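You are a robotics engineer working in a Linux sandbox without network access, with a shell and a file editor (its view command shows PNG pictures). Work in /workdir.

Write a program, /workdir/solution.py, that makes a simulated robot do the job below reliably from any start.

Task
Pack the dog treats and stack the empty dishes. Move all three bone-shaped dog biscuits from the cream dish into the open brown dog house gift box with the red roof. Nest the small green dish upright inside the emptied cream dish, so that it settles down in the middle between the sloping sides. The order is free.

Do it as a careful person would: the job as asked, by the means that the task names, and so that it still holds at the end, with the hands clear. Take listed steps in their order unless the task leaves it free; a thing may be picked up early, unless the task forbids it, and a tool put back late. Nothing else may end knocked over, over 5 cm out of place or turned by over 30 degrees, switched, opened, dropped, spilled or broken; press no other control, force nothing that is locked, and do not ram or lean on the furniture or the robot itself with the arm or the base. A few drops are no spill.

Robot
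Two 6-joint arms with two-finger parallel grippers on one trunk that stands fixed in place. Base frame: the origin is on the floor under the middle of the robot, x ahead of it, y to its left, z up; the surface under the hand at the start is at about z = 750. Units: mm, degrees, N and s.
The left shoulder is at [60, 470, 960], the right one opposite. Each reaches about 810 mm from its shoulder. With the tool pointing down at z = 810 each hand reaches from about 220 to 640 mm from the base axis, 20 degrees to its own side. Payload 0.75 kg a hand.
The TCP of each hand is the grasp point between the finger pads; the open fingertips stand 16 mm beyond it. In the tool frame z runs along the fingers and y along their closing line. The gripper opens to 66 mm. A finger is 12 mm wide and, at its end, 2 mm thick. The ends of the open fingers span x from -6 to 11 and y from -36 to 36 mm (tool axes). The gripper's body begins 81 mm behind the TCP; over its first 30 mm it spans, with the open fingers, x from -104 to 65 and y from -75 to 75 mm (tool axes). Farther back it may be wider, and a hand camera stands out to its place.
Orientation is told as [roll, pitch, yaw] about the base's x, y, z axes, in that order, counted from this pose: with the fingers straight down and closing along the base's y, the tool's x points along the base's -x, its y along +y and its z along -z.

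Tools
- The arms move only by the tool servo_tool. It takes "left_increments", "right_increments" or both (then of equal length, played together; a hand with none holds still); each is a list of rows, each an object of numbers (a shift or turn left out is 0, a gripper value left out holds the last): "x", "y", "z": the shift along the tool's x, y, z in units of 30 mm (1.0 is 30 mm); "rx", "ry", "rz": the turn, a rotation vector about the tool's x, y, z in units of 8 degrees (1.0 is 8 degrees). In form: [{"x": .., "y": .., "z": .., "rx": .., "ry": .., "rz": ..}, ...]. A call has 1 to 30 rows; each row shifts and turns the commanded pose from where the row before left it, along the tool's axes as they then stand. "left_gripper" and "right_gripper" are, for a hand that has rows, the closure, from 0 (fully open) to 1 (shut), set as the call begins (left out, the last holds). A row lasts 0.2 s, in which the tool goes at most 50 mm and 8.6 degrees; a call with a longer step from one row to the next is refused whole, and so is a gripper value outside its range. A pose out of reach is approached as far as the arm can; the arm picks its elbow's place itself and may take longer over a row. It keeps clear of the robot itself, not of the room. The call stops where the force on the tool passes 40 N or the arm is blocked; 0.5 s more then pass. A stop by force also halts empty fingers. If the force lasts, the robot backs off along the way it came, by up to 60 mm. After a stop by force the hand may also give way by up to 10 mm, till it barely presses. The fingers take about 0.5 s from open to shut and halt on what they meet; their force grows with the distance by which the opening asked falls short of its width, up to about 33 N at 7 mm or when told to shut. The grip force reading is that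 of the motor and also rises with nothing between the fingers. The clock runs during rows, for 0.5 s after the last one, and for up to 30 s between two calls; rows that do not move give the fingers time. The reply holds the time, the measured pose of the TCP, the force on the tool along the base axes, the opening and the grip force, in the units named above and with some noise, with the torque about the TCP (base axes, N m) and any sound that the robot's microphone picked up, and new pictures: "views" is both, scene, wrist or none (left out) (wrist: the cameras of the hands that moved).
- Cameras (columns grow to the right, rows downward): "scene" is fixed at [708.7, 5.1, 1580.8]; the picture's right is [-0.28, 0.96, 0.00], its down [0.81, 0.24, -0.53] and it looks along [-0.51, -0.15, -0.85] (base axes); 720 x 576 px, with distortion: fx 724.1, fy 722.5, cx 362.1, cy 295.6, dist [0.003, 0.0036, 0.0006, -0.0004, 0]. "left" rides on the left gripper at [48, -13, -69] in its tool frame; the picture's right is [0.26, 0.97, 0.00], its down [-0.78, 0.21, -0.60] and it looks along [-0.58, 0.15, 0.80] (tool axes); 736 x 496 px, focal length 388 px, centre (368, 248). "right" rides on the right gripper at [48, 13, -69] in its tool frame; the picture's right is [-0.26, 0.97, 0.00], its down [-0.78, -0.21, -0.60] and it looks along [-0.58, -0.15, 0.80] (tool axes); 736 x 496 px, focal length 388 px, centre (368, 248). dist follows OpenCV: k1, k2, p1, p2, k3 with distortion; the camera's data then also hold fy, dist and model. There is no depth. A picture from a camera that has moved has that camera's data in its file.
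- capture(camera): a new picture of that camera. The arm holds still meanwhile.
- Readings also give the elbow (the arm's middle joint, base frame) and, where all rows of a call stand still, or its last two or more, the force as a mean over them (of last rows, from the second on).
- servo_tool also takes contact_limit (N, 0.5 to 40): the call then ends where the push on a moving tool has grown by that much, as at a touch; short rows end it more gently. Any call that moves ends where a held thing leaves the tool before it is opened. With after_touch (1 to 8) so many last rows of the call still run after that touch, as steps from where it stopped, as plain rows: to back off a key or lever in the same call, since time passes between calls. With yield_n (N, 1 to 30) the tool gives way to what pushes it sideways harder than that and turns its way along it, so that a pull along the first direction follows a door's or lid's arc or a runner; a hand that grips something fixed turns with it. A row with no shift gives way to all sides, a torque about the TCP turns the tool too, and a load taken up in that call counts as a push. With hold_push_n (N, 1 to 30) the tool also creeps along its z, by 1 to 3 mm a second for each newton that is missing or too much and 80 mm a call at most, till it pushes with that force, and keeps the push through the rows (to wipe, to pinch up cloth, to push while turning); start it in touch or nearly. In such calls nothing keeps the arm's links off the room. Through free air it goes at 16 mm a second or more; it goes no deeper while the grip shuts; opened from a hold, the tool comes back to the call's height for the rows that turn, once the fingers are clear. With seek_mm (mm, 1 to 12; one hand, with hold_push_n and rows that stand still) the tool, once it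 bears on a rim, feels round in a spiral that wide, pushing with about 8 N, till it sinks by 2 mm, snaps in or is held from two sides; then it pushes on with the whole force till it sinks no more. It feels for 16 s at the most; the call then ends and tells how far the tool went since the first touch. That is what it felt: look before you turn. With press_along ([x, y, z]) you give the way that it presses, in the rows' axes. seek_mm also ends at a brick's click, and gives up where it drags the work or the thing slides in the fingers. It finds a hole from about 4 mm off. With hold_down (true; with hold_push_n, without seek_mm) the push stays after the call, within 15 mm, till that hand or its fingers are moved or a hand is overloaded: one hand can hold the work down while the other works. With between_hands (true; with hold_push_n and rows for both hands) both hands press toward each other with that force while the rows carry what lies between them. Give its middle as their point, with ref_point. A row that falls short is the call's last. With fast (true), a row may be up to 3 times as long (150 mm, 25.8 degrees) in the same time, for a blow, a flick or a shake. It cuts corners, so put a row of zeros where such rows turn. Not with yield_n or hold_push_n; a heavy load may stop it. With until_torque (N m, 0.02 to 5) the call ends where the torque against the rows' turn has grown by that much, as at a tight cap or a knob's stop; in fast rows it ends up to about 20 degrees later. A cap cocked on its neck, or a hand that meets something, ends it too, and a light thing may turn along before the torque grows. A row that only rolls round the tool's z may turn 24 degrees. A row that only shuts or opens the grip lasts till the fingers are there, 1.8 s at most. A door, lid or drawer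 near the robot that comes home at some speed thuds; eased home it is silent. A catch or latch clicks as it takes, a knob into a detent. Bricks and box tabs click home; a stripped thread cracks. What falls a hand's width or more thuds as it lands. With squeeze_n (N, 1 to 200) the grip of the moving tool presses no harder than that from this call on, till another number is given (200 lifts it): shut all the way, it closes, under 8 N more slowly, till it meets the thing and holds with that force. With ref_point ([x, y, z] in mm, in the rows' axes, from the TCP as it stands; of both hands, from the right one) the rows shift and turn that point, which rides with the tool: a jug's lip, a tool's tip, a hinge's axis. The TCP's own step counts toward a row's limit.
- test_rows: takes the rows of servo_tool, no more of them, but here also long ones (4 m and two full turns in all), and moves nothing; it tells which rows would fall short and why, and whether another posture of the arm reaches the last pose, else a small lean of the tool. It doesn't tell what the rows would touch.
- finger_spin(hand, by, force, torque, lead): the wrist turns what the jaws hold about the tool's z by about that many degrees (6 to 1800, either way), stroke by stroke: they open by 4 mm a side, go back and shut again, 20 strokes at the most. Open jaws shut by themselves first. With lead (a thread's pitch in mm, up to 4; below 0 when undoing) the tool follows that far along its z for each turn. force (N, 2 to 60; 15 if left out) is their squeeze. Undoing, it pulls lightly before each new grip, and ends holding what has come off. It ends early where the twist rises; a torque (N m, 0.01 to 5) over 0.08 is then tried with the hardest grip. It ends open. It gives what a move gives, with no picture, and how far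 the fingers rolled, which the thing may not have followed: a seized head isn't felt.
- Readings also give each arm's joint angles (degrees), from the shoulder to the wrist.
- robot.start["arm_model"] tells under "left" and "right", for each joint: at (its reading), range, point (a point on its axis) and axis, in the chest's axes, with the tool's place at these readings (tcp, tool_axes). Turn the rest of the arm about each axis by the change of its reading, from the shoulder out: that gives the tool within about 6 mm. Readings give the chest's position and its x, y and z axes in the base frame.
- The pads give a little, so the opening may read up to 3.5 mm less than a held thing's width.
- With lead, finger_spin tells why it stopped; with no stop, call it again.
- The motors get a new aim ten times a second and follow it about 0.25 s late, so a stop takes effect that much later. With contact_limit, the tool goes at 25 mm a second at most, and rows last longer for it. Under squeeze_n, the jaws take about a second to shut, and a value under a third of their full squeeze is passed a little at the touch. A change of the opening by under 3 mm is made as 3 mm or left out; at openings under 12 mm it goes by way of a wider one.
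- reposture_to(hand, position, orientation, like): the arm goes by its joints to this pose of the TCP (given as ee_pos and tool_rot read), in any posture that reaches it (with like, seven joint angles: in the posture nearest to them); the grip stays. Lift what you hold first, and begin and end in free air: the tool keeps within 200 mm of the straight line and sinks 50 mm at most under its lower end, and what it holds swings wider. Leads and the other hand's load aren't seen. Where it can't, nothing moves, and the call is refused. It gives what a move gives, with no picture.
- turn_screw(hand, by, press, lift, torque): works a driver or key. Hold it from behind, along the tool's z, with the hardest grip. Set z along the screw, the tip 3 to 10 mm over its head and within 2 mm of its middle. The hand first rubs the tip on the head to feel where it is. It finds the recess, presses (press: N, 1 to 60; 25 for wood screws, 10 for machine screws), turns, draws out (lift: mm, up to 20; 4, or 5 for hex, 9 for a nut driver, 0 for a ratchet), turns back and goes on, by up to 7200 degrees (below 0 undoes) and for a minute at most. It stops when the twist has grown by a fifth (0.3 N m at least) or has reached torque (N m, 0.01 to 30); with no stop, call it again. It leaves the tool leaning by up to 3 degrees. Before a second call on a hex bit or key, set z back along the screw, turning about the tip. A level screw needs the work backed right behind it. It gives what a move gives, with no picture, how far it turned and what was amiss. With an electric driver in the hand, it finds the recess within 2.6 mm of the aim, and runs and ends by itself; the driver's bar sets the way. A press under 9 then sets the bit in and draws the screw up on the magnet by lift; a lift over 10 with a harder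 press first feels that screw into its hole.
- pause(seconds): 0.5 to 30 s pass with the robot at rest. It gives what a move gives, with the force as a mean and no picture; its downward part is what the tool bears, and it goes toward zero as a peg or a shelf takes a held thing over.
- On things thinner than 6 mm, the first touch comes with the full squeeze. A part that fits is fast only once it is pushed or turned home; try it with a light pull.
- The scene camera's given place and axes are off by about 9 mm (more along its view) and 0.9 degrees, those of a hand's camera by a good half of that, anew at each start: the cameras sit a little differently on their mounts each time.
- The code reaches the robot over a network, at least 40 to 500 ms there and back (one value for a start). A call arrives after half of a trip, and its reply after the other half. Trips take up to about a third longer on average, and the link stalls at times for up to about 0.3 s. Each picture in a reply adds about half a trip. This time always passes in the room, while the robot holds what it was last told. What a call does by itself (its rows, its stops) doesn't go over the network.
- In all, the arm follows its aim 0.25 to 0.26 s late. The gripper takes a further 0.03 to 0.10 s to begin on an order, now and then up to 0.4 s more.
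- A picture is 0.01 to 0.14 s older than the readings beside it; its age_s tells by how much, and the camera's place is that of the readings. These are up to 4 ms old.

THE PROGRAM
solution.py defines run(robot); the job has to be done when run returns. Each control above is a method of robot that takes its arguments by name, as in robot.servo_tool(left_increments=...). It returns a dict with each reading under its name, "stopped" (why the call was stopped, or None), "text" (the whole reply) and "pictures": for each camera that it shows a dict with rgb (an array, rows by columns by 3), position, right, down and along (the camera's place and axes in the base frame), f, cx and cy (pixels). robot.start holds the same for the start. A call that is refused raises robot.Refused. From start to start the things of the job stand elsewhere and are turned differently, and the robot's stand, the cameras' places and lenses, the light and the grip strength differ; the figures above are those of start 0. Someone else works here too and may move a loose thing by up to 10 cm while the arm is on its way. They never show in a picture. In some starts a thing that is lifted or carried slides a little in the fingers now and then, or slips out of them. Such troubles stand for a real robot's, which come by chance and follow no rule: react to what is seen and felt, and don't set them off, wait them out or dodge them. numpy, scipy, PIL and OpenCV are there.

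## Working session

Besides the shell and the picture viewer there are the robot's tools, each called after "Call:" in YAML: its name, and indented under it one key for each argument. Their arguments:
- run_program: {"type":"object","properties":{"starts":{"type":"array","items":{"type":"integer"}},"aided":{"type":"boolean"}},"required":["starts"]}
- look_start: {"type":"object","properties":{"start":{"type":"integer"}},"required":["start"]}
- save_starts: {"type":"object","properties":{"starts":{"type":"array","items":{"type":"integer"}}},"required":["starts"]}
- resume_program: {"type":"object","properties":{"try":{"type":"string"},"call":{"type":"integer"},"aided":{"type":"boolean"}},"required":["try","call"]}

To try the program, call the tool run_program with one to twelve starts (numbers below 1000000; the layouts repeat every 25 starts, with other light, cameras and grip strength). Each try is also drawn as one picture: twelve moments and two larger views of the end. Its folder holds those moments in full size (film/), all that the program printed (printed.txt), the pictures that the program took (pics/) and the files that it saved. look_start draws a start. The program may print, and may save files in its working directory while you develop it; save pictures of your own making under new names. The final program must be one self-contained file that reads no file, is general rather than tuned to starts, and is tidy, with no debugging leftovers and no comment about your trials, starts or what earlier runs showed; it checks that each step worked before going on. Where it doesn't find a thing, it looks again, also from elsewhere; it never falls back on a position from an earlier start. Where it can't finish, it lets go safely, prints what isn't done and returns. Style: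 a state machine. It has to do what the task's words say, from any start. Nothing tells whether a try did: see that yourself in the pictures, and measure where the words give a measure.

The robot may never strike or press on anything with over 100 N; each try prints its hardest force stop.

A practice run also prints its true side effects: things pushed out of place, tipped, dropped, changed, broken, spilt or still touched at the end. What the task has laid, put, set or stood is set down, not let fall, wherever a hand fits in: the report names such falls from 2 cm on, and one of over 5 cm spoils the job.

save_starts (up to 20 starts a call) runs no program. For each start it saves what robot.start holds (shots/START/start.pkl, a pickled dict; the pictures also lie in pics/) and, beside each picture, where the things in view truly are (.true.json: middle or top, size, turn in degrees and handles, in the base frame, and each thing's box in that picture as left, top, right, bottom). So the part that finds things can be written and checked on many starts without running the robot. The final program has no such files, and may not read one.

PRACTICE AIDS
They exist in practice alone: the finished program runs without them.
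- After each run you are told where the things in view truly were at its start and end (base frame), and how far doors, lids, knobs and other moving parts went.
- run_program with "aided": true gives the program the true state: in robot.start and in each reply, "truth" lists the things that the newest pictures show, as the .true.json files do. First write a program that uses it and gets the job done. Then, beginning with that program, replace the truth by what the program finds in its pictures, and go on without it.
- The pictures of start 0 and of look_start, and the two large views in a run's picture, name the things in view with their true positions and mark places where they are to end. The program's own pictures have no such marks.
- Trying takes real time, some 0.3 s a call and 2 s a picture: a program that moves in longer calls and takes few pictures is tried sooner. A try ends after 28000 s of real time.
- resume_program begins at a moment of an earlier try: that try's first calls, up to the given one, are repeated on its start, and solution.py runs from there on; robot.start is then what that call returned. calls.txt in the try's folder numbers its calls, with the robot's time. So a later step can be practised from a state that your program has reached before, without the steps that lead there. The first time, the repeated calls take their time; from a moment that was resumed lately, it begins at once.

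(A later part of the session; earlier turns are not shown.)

```bash
cd /workdir && ls && wc -l src/* && cat src/10_base.py src/20_vision.py
```

```text
build.sh
dev
pics
runs
shots
solution.py
src
start0
tab.py
  142 src/10_base.py
  203 src/20_vision.py
  245 src/25_things.py
  183 src/30_arm.py
  200 src/40_plan.py
  112 src/45_table.py
  171 src/48_hand.py
  302 src/50_job.py
 1558 total
"""Pack three dog biscuits into the dog house box and nest the green dish in the cream dish.

Things are found by fitting their outlines to the pictures. The hands close in on them under
their own cameras, and a state machine checks each step before it goes on.
Units: mm, degrees, N. A pose is a 4 x 4 matrix; most helpers also take a stack of poses.
"""
from collections import namedtuple

import cv2
import numpy as np
from scipy.spatial.transform import Rotation

TABLE_Z = 750.0
UP = np.array([0.0, 0.0, 1.0])


class Setback(Exception):
    """A step did not work out."""


class Lost(Setback):
    """A thing is not where it was last seen."""

    def __init__(self, message, last_seen):
        super().__init__(message)
        self.last_seen = last_seen


# ---------------------------------------------------------------------------- geometry

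def turn(x=0.0, y=0.0, z=0.0):
    """The rotation matrix of a rotation vector."""
    vector = np.stack(np.broadcast_arrays(x, y, z), -1).astype(float)
    return Rotation.from_rotvec(vector, degrees=True).as_matrix()


def turn_between(first, second):
    """The rotation vector that takes one pose's axes to another's, in the first's axes."""
    return Rotation.from_matrix(transposed(axes(first)) @ axes(second)).as_rotvec(degrees=True)


def transposed(rotation):
    return np.swapaxes(rotation, -1, -2)


def frame(position=(0, 0, 0), rotation=np.eye(3)):
    pose = np.zeros(np.broadcast_shapes(np.shape(position)[:-1], rotation.shape[:-2]) + (4, 4))
    pose[..., :3, :3], pose[..., :3, 3], pose[..., 3, 3] = rotation, position, 1.0
    return pose


def place(pose):
    return pose[..., :3, 3]


def axes(pose):
    return pose[..., :3, :3]


def inverse(pose):
    back = transposed(axes(pose))
    return frame(-(back @ place(pose)[..., None])[..., 0], back)


def apply(pose, points):
    origin = place(pose)[:, None] if pose.ndim > 2 else place(pose)
    return np.asarray(points, float) @ transposed(axes(pose)) + origin


def shifted(pose, shift):
    return frame(place(pose) + shift, axes(pose))


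def backed(tool, distance):
    """A tool pose drawn back along the fingers."""
    return shifted(tool, -distance * tool[..., :3, 2])


def upright(x, y, z=TABLE_Z, yaw=0.0):
    return frame((x, y, z), turn(z=yaw))


def bearing(vector):
    return np.degrees(np.arctan2(vector[..., 1], vector[..., 0]))


def yaw_of(pose):
    return bearing(pose[..., :3, 0])


def tilt_of(pose):
    return np.degrees(np.arccos(np.clip(pose[..., 2, 2], -1, 1)))


def length(vectors):
    return np.linalg.norm(vectors, axis=-1)


def apart(first, second):
    """The level distance between two poses."""
    return length(first[..., :2, 3] - second[..., :2, 3])


def unit(vectors):
    return vectors / np.maximum(length(vectors), 1e-9)[..., None]


def ramp(value, low, high):
    return np.clip((value - low) / (high - low), 0.0, 1.0)


def excess(value, limit):
    return np.maximum(value - limit, 0.0)


def ring(radius, z, count=48):
    angle = np.linspace(0, 2 * np.pi, count, endpoint=False)
    return np.stack([radius * np.cos(angle), radius * np.sin(angle), np.full(count, float(z))], 1)


def line_between(first, second, count=12):
    """Poses along the straight way from one pose to another, both included."""
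    part = np.linspace(0, 1, count)[:, None]
    return frame(place(first) + part * (place(second) - place(first)),
                 axes(first) @ turn(*(part * turn_between(first, second)).T))


def lines_through(*poses):
    return np.concatenate([line_between(first, second) for first, second in zip(poses, poses[1:])])


def level_grid(middle, radius, z, step):
    """A square grid of places on a level plane."""
    line = np.arange(-radius, radius + step, step)
    x, y = np.meshgrid(middle[0] + line, middle[1] + line)
    return np.stack([x, y, np.full(x.shape, z)], -1)


def gap_to_block(*beyond):
    """The distance to a block, from how far a point lies beyond its faces along each axis."""
    beyond = np.broadcast_arrays(*beyond)
    return np.sqrt(sum(np.square(np.maximum(each, 0)) for each in beyond)) + np.minimum(np.max(beyond, axis=0), 0)


# ---------------------------------------------------------------------------- pictures

class View:
    """A picture with its camera, and maps of how well each pixel has each thing's colour."""

    def __init__(self, picture, pose, cast):
        self.pose = pose
        self.focal = np.array([picture["f"], picture.get("fy", picture["f"])], float)
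        self.centre = np.array([picture["cx"], picture["cy"]], float) - 0.5
        self.rgb, reddish, yellowish = hues(picture)
        reddish, yellowish = reddish - cast[0], yellowish - cast[1]
        lit = ramp(self.rgb.max(axis=2), 20, 35)
        self.colours = {
            "red": ramp(reddish, 0.45, 0.7) * ramp(-yellowish, -0.4, -0.2) * lit,
            "kraft": ramp(yellowish, 0.12, 0.25) * ramp(reddish, 0.05, 0.15),
            "warm": ramp(reddish + yellowish, 0.2, 0.45),
            "biscuit": ramp(reddish + yellowish, 0.45, 0.7) * ramp(yellowish, 0.22, 0.36) * lit,
            "green": ramp(-reddish, 0.08, 0.17) * ramp(yellowish, -0.14, -0.06) * lit,
            "dark": 1 - ramp(self.rgb[..., 1] / np.percentile(self.rgb[..., 1], 75), 0.3, 0.62),
        }
        self.free = np.zeros(self.rgb.shape[:2], np.uint8)
        self.free[4:-4, 4:-4] = 1

    def project(self, points):
        seen = apply(inverse(self.pose), points)
        return seen[..., :2] / np.maximum(seen[..., 2:], 1.0) * self.focal + self.centre

    def rays(self, pixels):
        return unit(np.c_[(pixels - self.centre) / self.focal, np.ones(len(pixels))] @ axes(self.pose).T)

    def scale_at(self, point):
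        """Pixels to the millimetre."""
        return self.focal[0] / max(apply(inverse(self.pose), point)[2], 30.0)

    def hide(self, points, border=5):
        """Leave out the part of the picture that a convex body covers."""
        hull = cv2.convexHull(self.project(points).astype(np.int32))
        cv2.fillConvexPoly(self.free, hull, 0)
        cv2.polylines(self.free, [hull], True, 0, 2 * border)

    def shows(self, pixels):
        return read(self.free, pixels, cv2.INTER_NEAREST) > 0

    def slid_to(self, pose, z):
        """A pose moved along the line of sight to a given height."""
        sight = place(pose) - place(self.pose)
        return shifted(pose, sight * (z - place(pose)[2]) / sight[2])

    def edges(self, pixels, normals, colour, reach):
        """How far along each normal the best edge lies at which the colour ends, and its strength."""
        steps = np.arange(-np.ceil(reach) - 3, np.ceil(reach) + 3.1, 0.5)
        lines = pixels[:, None] + steps[:, None] * normals[:, None]
        along = read(self.rgb, lines)
        change = np.linalg.norm(along[:, 8:-4] - along[:, 4:-8], axis=2)
        steps = steps[6:-6]
        worth = np.minimum(change, 25 + 0.1 * change) * np.exp(-0.5 * (steps / reach) ** 2)
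        worth[:, [0, -1]] = 0
        worth[:, 1:-1] *= (change[:, 1:-1] >= change[:, :-2]) & (change[:, 1:-1] > change[:, 2:])
        if colour:
            match = read(self.colours[colour], lines)
            fall = match[:, :-12] - match[:, 12:]
            worth *= fall > 0.4 * fall.max(axis=1, keepdims=True) + 0.05
        rows, best = np.arange(len(pixels)), np.clip(worth.argmax(axis=1), 1, len(steps) - 2)
        before, peak, after = (change[rows, best + k] for k in (-1, 0, 1))
        fine = 0.25 * (before - after) / np.minimum(before - 2 * peak + after, -1e-6)
        return steps[best] + np.clip(fine, -0.5, 0.5), worth[rows, best]


def read(image, pixels, blend=cv2.INTER_LINEAR):
    grid = np.asarray(pixels, np.float32)
    if grid.ndim == 2:
        return read(image, grid[None], blend)[0]
    return cv2.remap(image, grid[..., 0], grid[..., 1], blend)


def hues(picture):
    rgb = cv2.GaussianBlur(np.asarray(picture["rgb"], np.float32), (0, 0), 0.8)
    level = np.log(rgb + 4)
    return rgb, level[..., 0] - level[..., 1], level[..., 1] - level[..., 2]


def colour_cast(picture):
    """The hue that the grey table has in this camera."""
    rgb, reddish, yellowish = hues(picture)
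    grey = (rgb[..., 1] > np.percentile(rgb[..., 1], 55)) & (abs(reddish) < 0.25) & (abs(yellowish) < 0.25)
    return (float(np.median(reddish[grey])), float(np.median(yellowish[grey]))) if grey.any() else (0.0, 0.0)


def camera_pose(picture):
    basis = np.stack([picture["right"], picture["down"], picture["along"]], 1)
    return frame(picture["position"], Rotation.from_matrix(basis).as_matrix())


def correlate(image, kernel):
    return cv2.filter2D(image.astype(np.float32), -1, kernel.astype(np.float32), borderType=cv2.BORDER_CONSTANT)


def peaks(score, least, spacing, most):
    """The highest separate maxima of a map, as (row, column)."""
    score, found = score.copy(), []
    while len(found) < most and score.max() > least:
        row, column = np.unravel_index(score.argmax(), score.shape)
        found.append((row, column))
        cv2.circle(score, (int(column), int(row)), spacing, -1.0, -1)
    return found


# ---------------------------------------------------------------------------- outline fitting

Sighting = namedtuple("Sighting", "pose support shown")


def fit(view, shape, guess, spread, reach, pivot=None):
    """Move a shape till its outline lies on the picture's edges.

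    spread is the doubt in the guess, along and about the axes of a pivot, and reach that in its outline.
    The result tells what part of the outline is in view, and what part of that has an edge.
    """
    pose, change, pivot = guess, np.zeros(6), frame(place(guess)) if pivot is None else pivot
    stiffness = 1.0 / np.square(np.asarray(spread, float))
    scale = view.scale_at(place(guess))
    least = max(2.0, 0.8 * scale)
    for span in np.geomspace(max(reach * scale, least), least, 6).tolist() + [least, None]:
        points, normals, colours = shape.outline(view, pose)
        pixels = view.project(apply(pose, points))
        shown = view.shows(pixels) if len(points) else np.zeros(0, bool)
        if shown.sum() < 10:
            return Sighting(guess, 0.0, 0.0)
        offset, strength = np.zeros((2, len(points)))
        for colour in set(colours[shown]):
            part = shown & (colours == colour)
            offset[part], strength[part] = view.edges(pixels[part], normals[part], colour, span or 2 * least)
        if span is None:
            met = ramp(strength, 4, 14) * ramp(-abs(offset) / least, -1.0, -0.5)
            return Sighting(pose, met.sum() / shown.sum(), shown.mean())
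        found = strength > 6
        points, normals = points[found], normals[found]
        targets = pixels[found] + normals * offset[found, None]
        for _ in range(3):
            places = apply(pose, points)
            pixels = view.project(places)
            miss = ((targets - pixels) * normals).sum(axis=1)
            slope = np.stack([((view.project(places + 0.01 * way) - pixels) * normals).sum(axis=1) / 0.01
                              for way in axes(pivot).T], 1)
            slope = np.c_[slope, np.radians(np.cross(apply(inverse(pivot), places) - change[:3], slope))]
            weight = 1.0 / (1.0 + (3.0 * miss / span) ** 2) / (0.5 * span) ** 2
            change += np.linalg.solve(slope.T * weight @ slope + np.diag(stiffness),
                                      slope.T @ (weight * miss) - stiffness * change)
            pose = pivot @ frame(change[:3], turn(*change[3:])) @ inverse(pivot) @ guess


def merit(sighting):
    return sighting.support * np.sqrt(sighting.shown)


def believable(view, shape, sighting, least_shown=0.3):
    return sighting.support > shape.SUPPORT and sighting.shown > least_shown and shape.looks_right(view, sighting.pose)


def distinct(view, shape, sightings):
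    """The believable sightings, the best first and each thing once."""
    kept = []
    for each in sorted(sightings, key=merit, reverse=True):
        if believable(view, shape, each) and not any(shape.same(each.pose, other.pose) for other in kept):
            kept.append(each)
    return kept


def find(view, shape, near, radius, spread):
    """Every sighting of a shape within a radius of a place."""
    guesses = shape.guesses(view, near, radius)
    return distinct(view, shape, [fit(view, shape, guess, spread, shape.REACH) for guess in guesses])


def find_again(view, shape, expected, spread, shifts):
    """The pose of a shape that is about where expected, or shifted by about one of shifts; None if it isn't."""
    best = fit(view, shape, expected, spread, shape.REACH)
    for shift in shifts:
        if best.support < 0.85:
            best = max(best, fit(view, shape, shifted(expected, shift), spread, shape.REACH), key=merit)
    return best.pose if believable(view, shape, best, 0.12) else None


def hull_outline(view, pose, corners, count):
    """Points spread along the outline of a convex body, with their outward normals in the picture."""
    places = apply(pose, corners)
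    pixels, depth = view.project(places), np.maximum(apply(inverse(view.pose), places)[:, 2], 1.0)
    hull = cv2.convexHull(pixels.astype(np.float32), returnPoints=False)[:, 0]
    sides = pixels[np.roll(hull, -1)] - pixels[hull]
    ends = np.r_[0, np.cumsum(np.linalg.norm(sides, axis=1))]
    at = np.interp((np.arange(count) + 0.5) / count * ends[-1], ends, np.arange(len(ends)))
    side, part = at.astype(int), at % 1
    first, second = hull[side], np.roll(hull, -1)[side]
    part = (part * depth[first] / (part * depth[first] + (1 - part) * depth[second]))[:, None]
    return corners[first] * (1 - part) + corners[second] * part, unit(sides[side])[:, ::-1] * [1, -1]


def across(view, pose, points, tangents):
    """Normals, in the picture, of edges that run through points along tangents."""
    step = view.project(apply(pose, points + 0.1 * tangents)) - view.project(apply(pose, points))
    return unit(step)[:, ::-1] * [1, -1]
```

```bash
cd /workdir && cat src/25_things.py src/30_arm.py
```

```text
# ---------------------------------------------------------------------------- the things

class Fingers:
    """The outline of the finger ends, in the tool frame."""

    # z, x from, x to, y from, y to (y counted from the pad).
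    SECTIONS = ((16, -0.9, 9.1, 0, 1.6), (-24, -15, 17.1, 3.7, 18.9), (-50, -27, 29, 6, 27), (-60, -27, 29, 6, 27))

    def __init__(self, opening):
        self.both = [np.array([(x, side * (opening / 2 + y), z) for z, *span in self.SECTIONS
                               for x in span[:2] for y in span[2:]]) for side in (1, -1)]

    def outline(self, view, pose):
        parts = [hull_outline(view, pose, finger[:8], 200) for finger in self.both]
        points, normals = (np.concatenate(part) for part in zip(*parts))
        end = points[:, 2] > -15
        return points[end], normals[end], np.full(end.sum(), "dark")


class Dish:
    """A round dish. Its origin is the middle of its underside; wall is (radius, height) outside."""

    REACH, SUPPORT, LEAST_OPENING = 7.0, 0.5, 0.3

    def __init__(self, name, wall, floor, colour):
        self.name, self.wall, self.floor, self.colour = name, np.array(wall, float), floor, colour
        self.radius, self.height = self.wall[-1]
        self.corners = np.concatenate([ring(radius, z, 72) for radius, z in wall])
        self.landmarks = ring(self.radius + 12, self.height, 20)
        heights = floor + (self.height - floor) * np.array([0.08, 0.25, 0.6, 1.0])
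        self.solid = np.concatenate([ring(self.radius_at(z) - 4, z, 56) for z in heights]
                                    + [ring(self.radius, self.height, 56), ring(*wall[0], 28)])

    def radius_at(self, z):
        return np.interp(z, self.wall[:, 1], self.wall[:, 0])

    def gap_to(self, points):
        z = points[..., 2]
        return gap_to_block(length(points[..., :2]) - self.radius_at(z), np.maximum(-z, z - self.height))

    def outline(self, view, pose):
        points, normals = hull_outline(view, pose, self.corners, 140)
        return points, normals, np.full(len(points), self.colour)

    def guesses(self, view, near, radius):
        """Places at which the picture has a circle as wide as the rim."""
        step = 2.0
        places = level_grid(near, radius + self.radius + 10, TABLE_Z + self.height, step)
        pixels = view.project(places)
        shown = view.shows(pixels).astype(np.float32)
        flat = read(cv2.GaussianBlur(view.rgb, (0, 0), 0.5 * view.scale_at(near)), pixels)
        dx, dy = (cv2.Sobel(flat, cv2.CV_32F, *order) / 8 for order in ((1, 0), (0, 1)))
        weight = shown / ((dx * dx + dy * dy).sum(axis=2) + 25)
        line = np.arange(-np.ceil(self.radius / step) - 4, np.ceil(self.radius / step) + 5) * step
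        x, y = np.meshgrid(line, line)
        band = np.exp(-0.5 * ((np.hypot(x, y) - self.radius + 1) / 2.0) ** 2)
        band, angle = band / band.sum(), 2 * np.arctan2(y, x)
        score = correlate((dx * dx - dy * dy).sum(axis=2) * weight, band * np.cos(angle))
        score += correlate(2 * (dx * dy).sum(axis=2) * weight, band * np.sin(angle))
        score /= np.maximum(correlate(shown, band), 0.5)
        if self.colour:
            disc = np.hypot(x, y) < self.radius
            score += correlate(read(view.colours[self.colour], pixels) * shown, disc / disc.sum()) - 0.4
        score[np.linalg.norm(places[..., :2] - near[:2], axis=2) > radius] = 0
        return [upright(*places[at][:2]) for at in peaks(score, 0.15, 8, 4)]

    def same(self, first, second):
        return apart(first, second) < self.radius

    def looks_right(self, view, pose):
        pixels = view.project(apply(pose, ring(self.radius - 7, self.height - 2, 144)))
        pixels = pixels[view.shows(pixels)]
        if len(pixels) < 8:
            return False
        if self.colour:
            return read(view.colours[self.colour], pixels).mean() > 0.4
        return read(view.colours["dark"] + view.colours["red"] + view.colours["green"], pixels).mean() < 0.5


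class Biscuit:
    """A flat bone, long along x. Its origin is its middle."""

    KNOB, KNOB_AT, WAIST, THICKNESS = 4.7, np.array([13.9, 3.6]), 3.5, 9.0
    LENGTH, WIDTH = 2 * (KNOB_AT + KNOB)
    REACH, SUPPORT, LEAST_OPENING = 3.0, 0.68, 2.5
    name = "biscuit"

    def __init__(self):
        ways = ring(1.0, 0.0, 20)
        knobs = [np.r_[self.KNOB_AT * (x, y), 0] + self.KNOB * ways for x in (1, -1) for y in (1, -1)]
        waist = np.array([(x, y * self.WAIST, 0) for x in np.linspace(-7, 7, 7) for y in (1, -1)])
        rim, ways = np.concatenate(knobs + [waist]), np.concatenate([ways] * 4 + [unit(waist * (0, 1, 0))])
        outer = self.outside(rim + 1.2 * ways) > 1.0
        self.rim, self.ways = rim[outer], ways[outer]
        self.corners = np.concatenate([self.rim + UP * side * self.THICKNESS / 2 for side in (1, -1)])
        self.solid = self.corners[::3]

    def outside(self, points):
        """How far points lie outside the bone's shape, seen from above."""
        quarter = np.abs(points[..., :2])
        bar = np.maximum(quarter[..., 0] - self.KNOB_AT[0], quarter[..., 1] - self.WAIST)
        return np.minimum(np.linalg.norm(quarter - self.KNOB_AT, axis=-1) - self.KNOB, bar)

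    def gap_to(self, points):
        half = np.array([self.LENGTH, self.WIDTH, self.THICKNESS]) / 2
        return gap_to_block(*np.moveaxis(abs(points) - half, -1, 0))

    def outline(self, view, pose):
        eye = apply(inverse(pose), place(view.pose))
        points, ways = self.corners, np.concatenate([self.ways] * 2)
        faces, sight = unit(points * UP), eye - points
        edge = ((faces * sight).sum(axis=1) > 0) != ((ways * sight).sum(axis=1) > 0)
        passing = points + 0.5 * (ways + faces) + unit(sight) * np.linspace(-14, 14, 15)[:, None, None]
        edge &= ~((abs(passing[..., 2]) < self.THICKNESS / 2) & (self.outside(passing) < 0)).any(axis=0)
        points, ways, faces = points[edge], ways[edge], faces[edge]
        normals = across(view, pose, points, np.cross(UP, ways))
        outward = view.project(apply(pose, points + ways + faces)) - view.project(apply(pose, points))
        normals *= np.sign((normals * outward).sum(axis=1, keepdims=True))
        return points, normals, np.full(len(points), "biscuit")

    def guesses(self, view, near, radius):
        """Places and turns at which a bar of the right colour and size lies clear of others."""
        places = level_grid(near, radius + 30, TABLE_Z + 9, 1.5)
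        pixels = view.project(places)
        match = read(view.colours["biscuit"], pixels) * view.shows(pixels)
        grid = level_grid((0, 0), 27, 0.0, 1.5)
        yaws, scores = np.arange(0, 180, 12.0), []
        for yaw in yaws:
            distance = self.outside(grid @ turn(z=yaw))
            body, halo = distance < 0, (distance > 2.5) & (distance < 6.5)
            scores.append(correlate(match, body / body.sum() - 1.1 * halo / halo.sum()))
        best, score = np.argmax(scores, axis=0), np.max(scores, axis=0)
        return [upright(*places[at], yaws[best[at]]) for at in peaks(score, 0.33, 7, 10)]

    def width_along(self, held):
        """How far apart the biscuit keeps the fingers."""
        return self.LENGTH if abs(held[1, 0]) > 0.7 else 2 * self.WAIST

    def nearest_twin(self, pose, like):
        """Of the pose and the same turned end for end, the one nearer to another."""
        return pose if axes(pose)[:, 0] @ axes(like)[:, 0] > 0 else pose @ frame(rotation=turn(z=180))

    def same(self, first, second):
        return self.outside(apply(inverse(first), place(second))) < 2.0

    def looks_right(self, view, pose):
        spine = np.linspace(-15, 15, 11)[:, None] * (1, 0, 0)
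        return read(view.colours["biscuit"], view.project(apply(pose, spine))).mean() > 0.6


class Box:
    """The dog house. Its origin is on the table under the ridge, which runs along x.

    The half of the roof over -y is folded back over the other half and leaves the opening.
    """

    HALF_WIDTH, HALF_DEPTH, EAVES, RIDGE, TOP = 37.5, 32.0, 54.0, 86.5, 112.0
    FACES = ((0, 1, 2, 3, 4), (5, 6, 7, 8, 9), (0, 5, 9, 4), (1, 6, 7, 2), (0, 1, 6, 5),
             (10, 11, 12, 13), (14, 15, 16, 17))
    KRAFT, RED = 1, 2
    REACH, SUPPORT = 7.0, 0.6
    name = "box"

    def __init__(self):
        depth = self.HALF_DEPTH
        gable = ((-depth, 0), (depth, 0), (depth, self.EAVES), (0, self.RIDGE), (-depth, self.EAVES))
        corners = [(x, y, z) for x in (-self.HALF_WIDTH, self.HALF_WIDTH) for y, z in gable]
        for y, z in ((38.7, 49.5), (49.5, 111.7)):
            corners += [(-43.4, 0, 88.3), (43.4, 0, 88.3), (43.4, y, z), (-43.4, y, z)]
        self.corners = np.array(corners)
        self.landmarks = 1.12 * self.corners
        pairs = sorted({tuple(sorted((face[k], face[k - 1]))) for face in self.FACES for k in range(len(face))})
        first, second = np.repeat(np.array(pairs).T, 14, axis=1)
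        part = np.tile((np.arange(14) + 0.5) / 14, len(pairs))[:, None]
        self.tangents = self.corners[second] - self.corners[first]
        self.points = self.corners[first] + part * self.tangents
        self.kinds = np.where(first < 10, self.KRAFT, self.RED)
        inner = [self.corners[list(face)].mean(axis=0) * (1 - share) + self.corners[corner] * share
                 for face in self.FACES for corner in face for share in (0.25, 0.5, 0.75)]
        self.solid = np.concatenate([self.points, self.corners, inner])

    def hits(self, view, pose, pixels):
        """The kind of face that each pixel shows (0 for none), and how far off it is."""
        eye, rays = apply(inverse(pose), place(view.pose)), view.rays(pixels) @ axes(pose)
        kind, nearest = np.zeros(len(rays), int), np.full(len(rays), 1e6)
        for face in self.FACES:
            corners = self.corners[list(face)]
            normal = np.cross(corners[1] - corners[0], corners[2] - corners[0])
            distance = (corners[0] - eye) @ normal / (rays @ normal + 1e-9)
            inward = np.cross(normal, np.roll(corners, -1, axis=0) - corners)
            within = (eye + rays * distance[:, None]) @ inward.T >= (corners * inward).sum(axis=1)
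            hit = within.all(axis=1) & (distance > 0) & (distance < nearest)
            kind[hit], nearest[hit] = self.KRAFT if face[0] < 10 else self.RED, distance[hit]
        return kind, nearest

    def outline(self, view, pose):
        places = apply(pose, self.points)
        pixels, normals = view.project(places), across(view, pose, self.points, unit(self.tangents))
        (left, left_off), (right, right_off), (far_left, _), (far_right, _) = (
            self.hits(view, pose, pixels + normals * step) for step in (0.3, -0.3, 3.0, -3.0))
        edge = (left != right) & (far_left == left) & (far_right == right)
        edge &= np.maximum(left, right) == self.kinds
        edge &= np.minimum(left_off, right_off) > np.linalg.norm(places - place(view.pose), axis=1) - 2.5
        normals = normals * np.where(left > right, -1, 1)[:, None]
        return self.points[edge], normals[edge], np.where(self.kinds[edge] == self.RED, "red", "warm")

    def guesses(self, view, near, radius):
        """Around each large red patch, the places and turns that best explain the colours."""
        places = level_grid(near, radius + 70, TABLE_Z + 95, 3.0)
        pixels = view.project(places)
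        red = read(view.colours["red"], pixels) * view.shows(pixels) > 0.5
        _, _, sizes, middles = cv2.connectedComponentsWithStats(red.astype(np.uint8))
        votes = {kind: ((2 * view.colours[name] - 1) * view.free).astype(np.float32)
                 for kind, name in ((self.KRAFT, "kraft"), (self.RED, "red"))}
        shifts = level_grid((0, 0), 54, 0.0, 6.0).reshape(-1, 3)
        ranked = []
        for patch in 1 + np.argsort(-sizes[1:, 4])[:2]:
            if sizes[patch, 4] < 80:
                break
            middle = places[int(middles[patch, 1]), int(middles[patch, 0])]
            grid = level_grid((0, 0), 100, 0.0, 6.0).reshape(-1, 3)[:, :2] * view.scale_at(middle)
            grid += view.project(middle - 40 * UP)
            for yaw in range(0, 360, 12):
                pose = upright(*middle[:2], yaw=yaw)
                kind, distance = self.hits(view, pose, grid)
                surface = place(view.pose) + view.rays(grid) * distance[:, None]
                score = sum(read(votes[each], view.project(surface[kind == each] + shifts[:, None])).sum(axis=1)
                            for each in votes if (kind == each).any()) + np.zeros(len(shifts))
                ranked.append((score.max(), shifted(pose, shifts[score.argmax()])))
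        ranked.sort(key=lambda entry: -entry[0])
        return [pose for score, pose in ranked[:4] if score > 30]

    def same(self, first, second):
        return apart(first, second) < 2 * self.HALF_DEPTH

    def looks_right(self, view, pose):
        return tilt_of(pose) < 12


BOX, BISCUIT = Box(), Biscuit()
CREAM = Dish("cream dish", ((44, 0), (49, 4.5), (55.5, 17), (60.3, 31), (60.3, 32)), floor=6.5, colour="")
GREEN = Dish("green dish", ((27, 0), (33.5, 5.5), (39.5, 13), (43, 21), (44.5, 28), (44.5, 29)), floor=6.0,
             colour="green")


# ---------------------------------------------------------------------------- the arms

DOWN = np.diag([-1.0, 1.0, -1.0])
FULLY_OPEN = 66.0
Load = namedtuple("Load", "shape pose")


class Linkage:
    """The kinematics of one arm. Joints: waist, shoulder, elbow, forearm roll, wrist pitch, spin."""

    UPPER_ARM, FOREARM, HAND = np.array([60.0, 0.0, 300.0]), 300.0, 199.7
    FLANGE = np.array([[0.0, 0.0, 1.0], [0.0, 1.0, 0.0], [-1.0, 0.0, 0.0]])

    def __init__(self, shoulder):
        self.shoulder = np.array(shoulder, float)

    def pose(self, joints):
        waist, shoulder, elbow, roll, pitch, spin = joints.T
        upper = turn(z=waist) @ turn(y=shoulder)
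        fore = upper @ turn(y=elbow - 90)
        tool = fore @ turn(x=roll) @ turn(y=pitch) @ turn(x=spin) @ self.FLANGE
        wrist = self.shoulder + upper @ self.UPPER_ARM + fore[..., 0] * self.FOREARM
        return frame(wrist + tool[..., 2] * self.HAND, tool)

    def wrist(self, pose):
        """The way from the shoulder to the wrist."""
        return place(backed(pose, self.HAND)) - self.shoulder

    def joints(self, pose):
        def angle_between(first, second, opposite):
            cosine = (first ** 2 + second ** 2 - opposite ** 2) / (2 * first * second)
            return np.degrees(np.arccos(np.clip(cosine, -1, 1)))

        wrist, upper, crank = self.wrist(pose), length(self.UPPER_ARM), bearing(self.UPPER_ARM[::-2])
        waist, stretch = bearing(wrist), length(wrist)
        shoulder = np.degrees(np.arccos(wrist[..., 2] / stretch)) - angle_between(upper, stretch, self.FOREARM) - crank
        elbow = 180 + crank - angle_between(upper, self.FOREARM, stretch)
        rest = transposed(turn(z=waist) @ turn(y=shoulder + elbow - 90)) @ axes(pose) @ self.FLANGE.T
        roll = np.arctan2(rest[..., 1, 0], -rest[..., 2, 0])
        pitch = np.arccos(np.clip(rest[..., 0, 0], -1, 1))
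        spin = np.arctan2(rest[..., 0, 1], rest[..., 0, 2])
        return np.stack([waist, shoulder, elbow, *np.degrees([roll, pitch, spin])], -1)


class Arm:
    """One arm with its camera. Poses are corrected for what the camera has shown of the readings' error."""

    # By how much the command must lead each joint when the joint turns down, and when it turns up.
    LEAD = np.array([[-0.17, -2.0, -0.4, -0.3, -0.35, -0.3], [0.17, 0.45, 0.55, 0.3, 0.2, 0.3]])
    STRETCH = 585.0

    def __init__(self, robot, hand):
        self.robot, self.hand = robot, hand
        self.side = 1.0 if hand == "right" else -1.0
        self.linkage = Linkage((60.0, -470.0 * self.side, 960.0))
        self.home = upright(340.0, -450.0 * self.side, 1060.0) @ frame(rotation=DOWN)
        self.skew, self.rise, self.levelled = np.eye(3), 0.0, False
        self.lead = self.LEAD.copy()
        self.load = self.picture = None
        self.note(robot.start)
        self.aim = self.reading
        self.cast = colour_cast(self.picture)
        self.mount = self.find_mount(self.picture)

    def note(self, reply):
        self.reply = reply
        rotation = Rotation.from_euler("xyz", reply[f"{self.hand}_tool_rot"], degrees=True).as_matrix()
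        self.reading = frame(reply[f"{self.hand}_ee_pos"], rotation @ DOWN)
        self.opening = float(reply[f"{self.hand}_opening"])
        self.picture = reply["pictures"].get(self.hand) or self.picture

    def find_mount(self, picture):
        """Where the camera really sits on the hand, from how it sees the fingers."""
        given = inverse(self.reading) @ camera_pose(picture)
        seen = fit(View(picture, given, self.cast), Fingers(self.opening), frame(), (4, 4, 4, 0.3, 0.3, 0.3), 10.0)
        return inverse(seen.pose) @ given if seen.support > 0.4 else given

    # -- readings and true poses

    def skew_at(self, pose):
        waist = turn(z=bearing(self.linkage.wrist(pose)))
        return waist @ self.skew @ transposed(waist)

    def true(self, reading):
        return frame(place(reading) + self.rise * UP, self.skew_at(reading) @ axes(reading))

    def as_read(self, pose):
        return frame(place(pose) - self.rise * UP, transposed(self.skew_at(pose)) @ axes(pose))

    @property
    def pose(self):
        return self.true(self.reading)

    def level_by(self, seen):
        """Correct the hand's pose so that a thing seen from it stands on the table; gives the thing's pose."""
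        before = self.pose
        levelling, waist = turn(z=yaw_of(seen)) @ axes(seen).T, turn(z=bearing(self.linkage.wrist(self.reading)))
        self.skew = waist.T @ levelling @ waist @ self.skew
        self.rise += TABLE_Z - place(self.pose @ inverse(before) @ seen)[2]
        return self.pose @ inverse(before) @ seen

    def strain(self, poses):
        """How awkward poses are for the arm: 0 is easy, and above 30 they are to be avoided."""
        readings = self.as_read(poses)
        stretch, joints = length(self.linkage.wrist(readings)), self.linkage.joints(readings)
        _, shoulder, elbow, roll, pitch, spin = joints.T
        return (0.3 * excess(stretch, self.STRETCH - 20) + 3 * excess(stretch, self.STRETCH)
                + 0.25 * excess(45, pitch) + 6 * excess(17, pitch) + 4 * excess(pitch, 115)
                + 0.1 * excess(abs(roll), 60) + 4 * excess(abs(roll), 120) + 6 * excess(abs(spin), 160)
                + 0.3 * excess(abs(spin), 130)
                + 4 * excess(elbow, 160) + 4 * excess(shoulder, 65))

    def wrist_travel(self, poses, start):
        """How far the wrist's joints turn on the way from a start to each pose."""
        ends, start = (self.linkage.joints(self.as_read(each)) for each in (poses, start))
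        return abs(ends - start)[..., 3:].sum(axis=-1)

    def within_reach(self, pose):
        """The pose, drawn level toward the shoulder as far as the arm's length asks."""
        wrist = self.linkage.wrist(self.as_read(pose))
        room = np.sqrt(self.STRETCH ** 2 - wrist[2] ** 2)
        return shifted(pose, -excess(length(wrist[:2]), room) * unit(wrist * (1, 1, 0)))

    # -- moving

    def joint_way(self, first, second, count=30):
        ends = self.linkage.joints(self.as_read(np.array([first, second])))
        return self.true(self.linkage.pose(np.linspace(*ends, count)))

    def follow(self, way, speed, **options):
        """Go along a way of poses, with the command leading each joint by its friction."""
        readings = self.as_read(way)
        effort = np.maximum(length(np.diff(place(readings), axis=0)) / (0.2 * speed),
                            length(turn_between(readings[:-1], readings[1:])) / min(0.06 * speed, 7.0))
        effort = np.r_[0, np.cumsum(effort + 1e-6)]
        part = np.linspace(0, 1, int(1.2 * effort[-1]) + 2)[1:]
        part = (part - 0.08 * np.sin(2 * np.pi * part)) * effort[-1]
        joints = np.stack([np.interp(part, effort, each) for each in self.linkage.joints(readings).T], 1)
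        held = self.linkage.joints(self.reading)
        lead, sense, commands = self.linkage.joints(self.aim) - held, np.zeros(6), []
        for row in joints:
            turning = abs(row - held) > 0.08
            sense[turning], held[turning] = np.sign(row - held)[turning], row[turning]
            lead[turning] = np.where(sense > 0, self.lead[1], self.lead[0])[turning]
            commands.append(held + lead)
        self.send(self.linkage.pose(np.array(commands)), **options)
        shortfall = np.clip(held - self.linkage.joints(self.reading), -0.6, 0.6)
        self.lead += 0.5 * shortfall * (np.array([[-1], [1]]) == sense)

    def send(self, aims=(), rests=0, opening=None, look=None, **options):
        """Command a series of poses and then some rows of rest; look names the pictures wanted at the end."""
        rows, ends = [], []
        for aim in aims:
            last = ends[-1] if ends else self.aim
            count = 2 + int(max(length(place(aim) - place(last)) / 48, length(turn_between(last, aim)) / 8.3))
            steps = line_between(last, aim, count)
            for before, after in zip(steps, steps[1:]):
                shift, spin = place(inverse(before) @ after) / 30, turn_between(before, after) / 8
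                rows.append(dict(zip(("x", "y", "z", "rx", "ry", "rz"), map(float, (*shift, *spin)))))
                ends.append(after)
        rests = max(rests, 1 if look else 0)
        rows, ends = rows + [{}] * rests, ends + [ends[-1] if ends else self.aim] * rests
        if opening is not None:
            options[f"{self.hand}_gripper"] = float(np.clip(1 - opening / FULLY_OPEN, 0, 1))
        for first in range(0, len(rows), 30):
            last = min(first + 30, len(rows))
            views = look if look and last == len(rows) else "none"
            self.note(self.robot.servo_tool(**{f"{self.hand}_increments": rows[first:last]}, views=views, **options))
            self.aim = ends[last - 1]
            if self.reply["stopped"] or "out of reach" in self.reply["text"]:
                self.aim = self.reading
                raise Setback(f"the {self.hand} arm stopped: {self.reply['stopped'] or 'out of reach'}")

    def view(self, with_load=False):
        """The newest picture of the hand's camera, without the fingers and, as a rule, what they hold."""
        view = View(self.picture, self.pose @ self.mount, self.cast)
        for finger in Fingers(self.opening + (2.0 if self.load else 0.0)).both:
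            view.hide(apply(self.pose, finger))
        if self.load and not with_load:
            view.hide(apply(self.pose @ self.load.pose, self.load.shape.corners), border=8)
        return view
```

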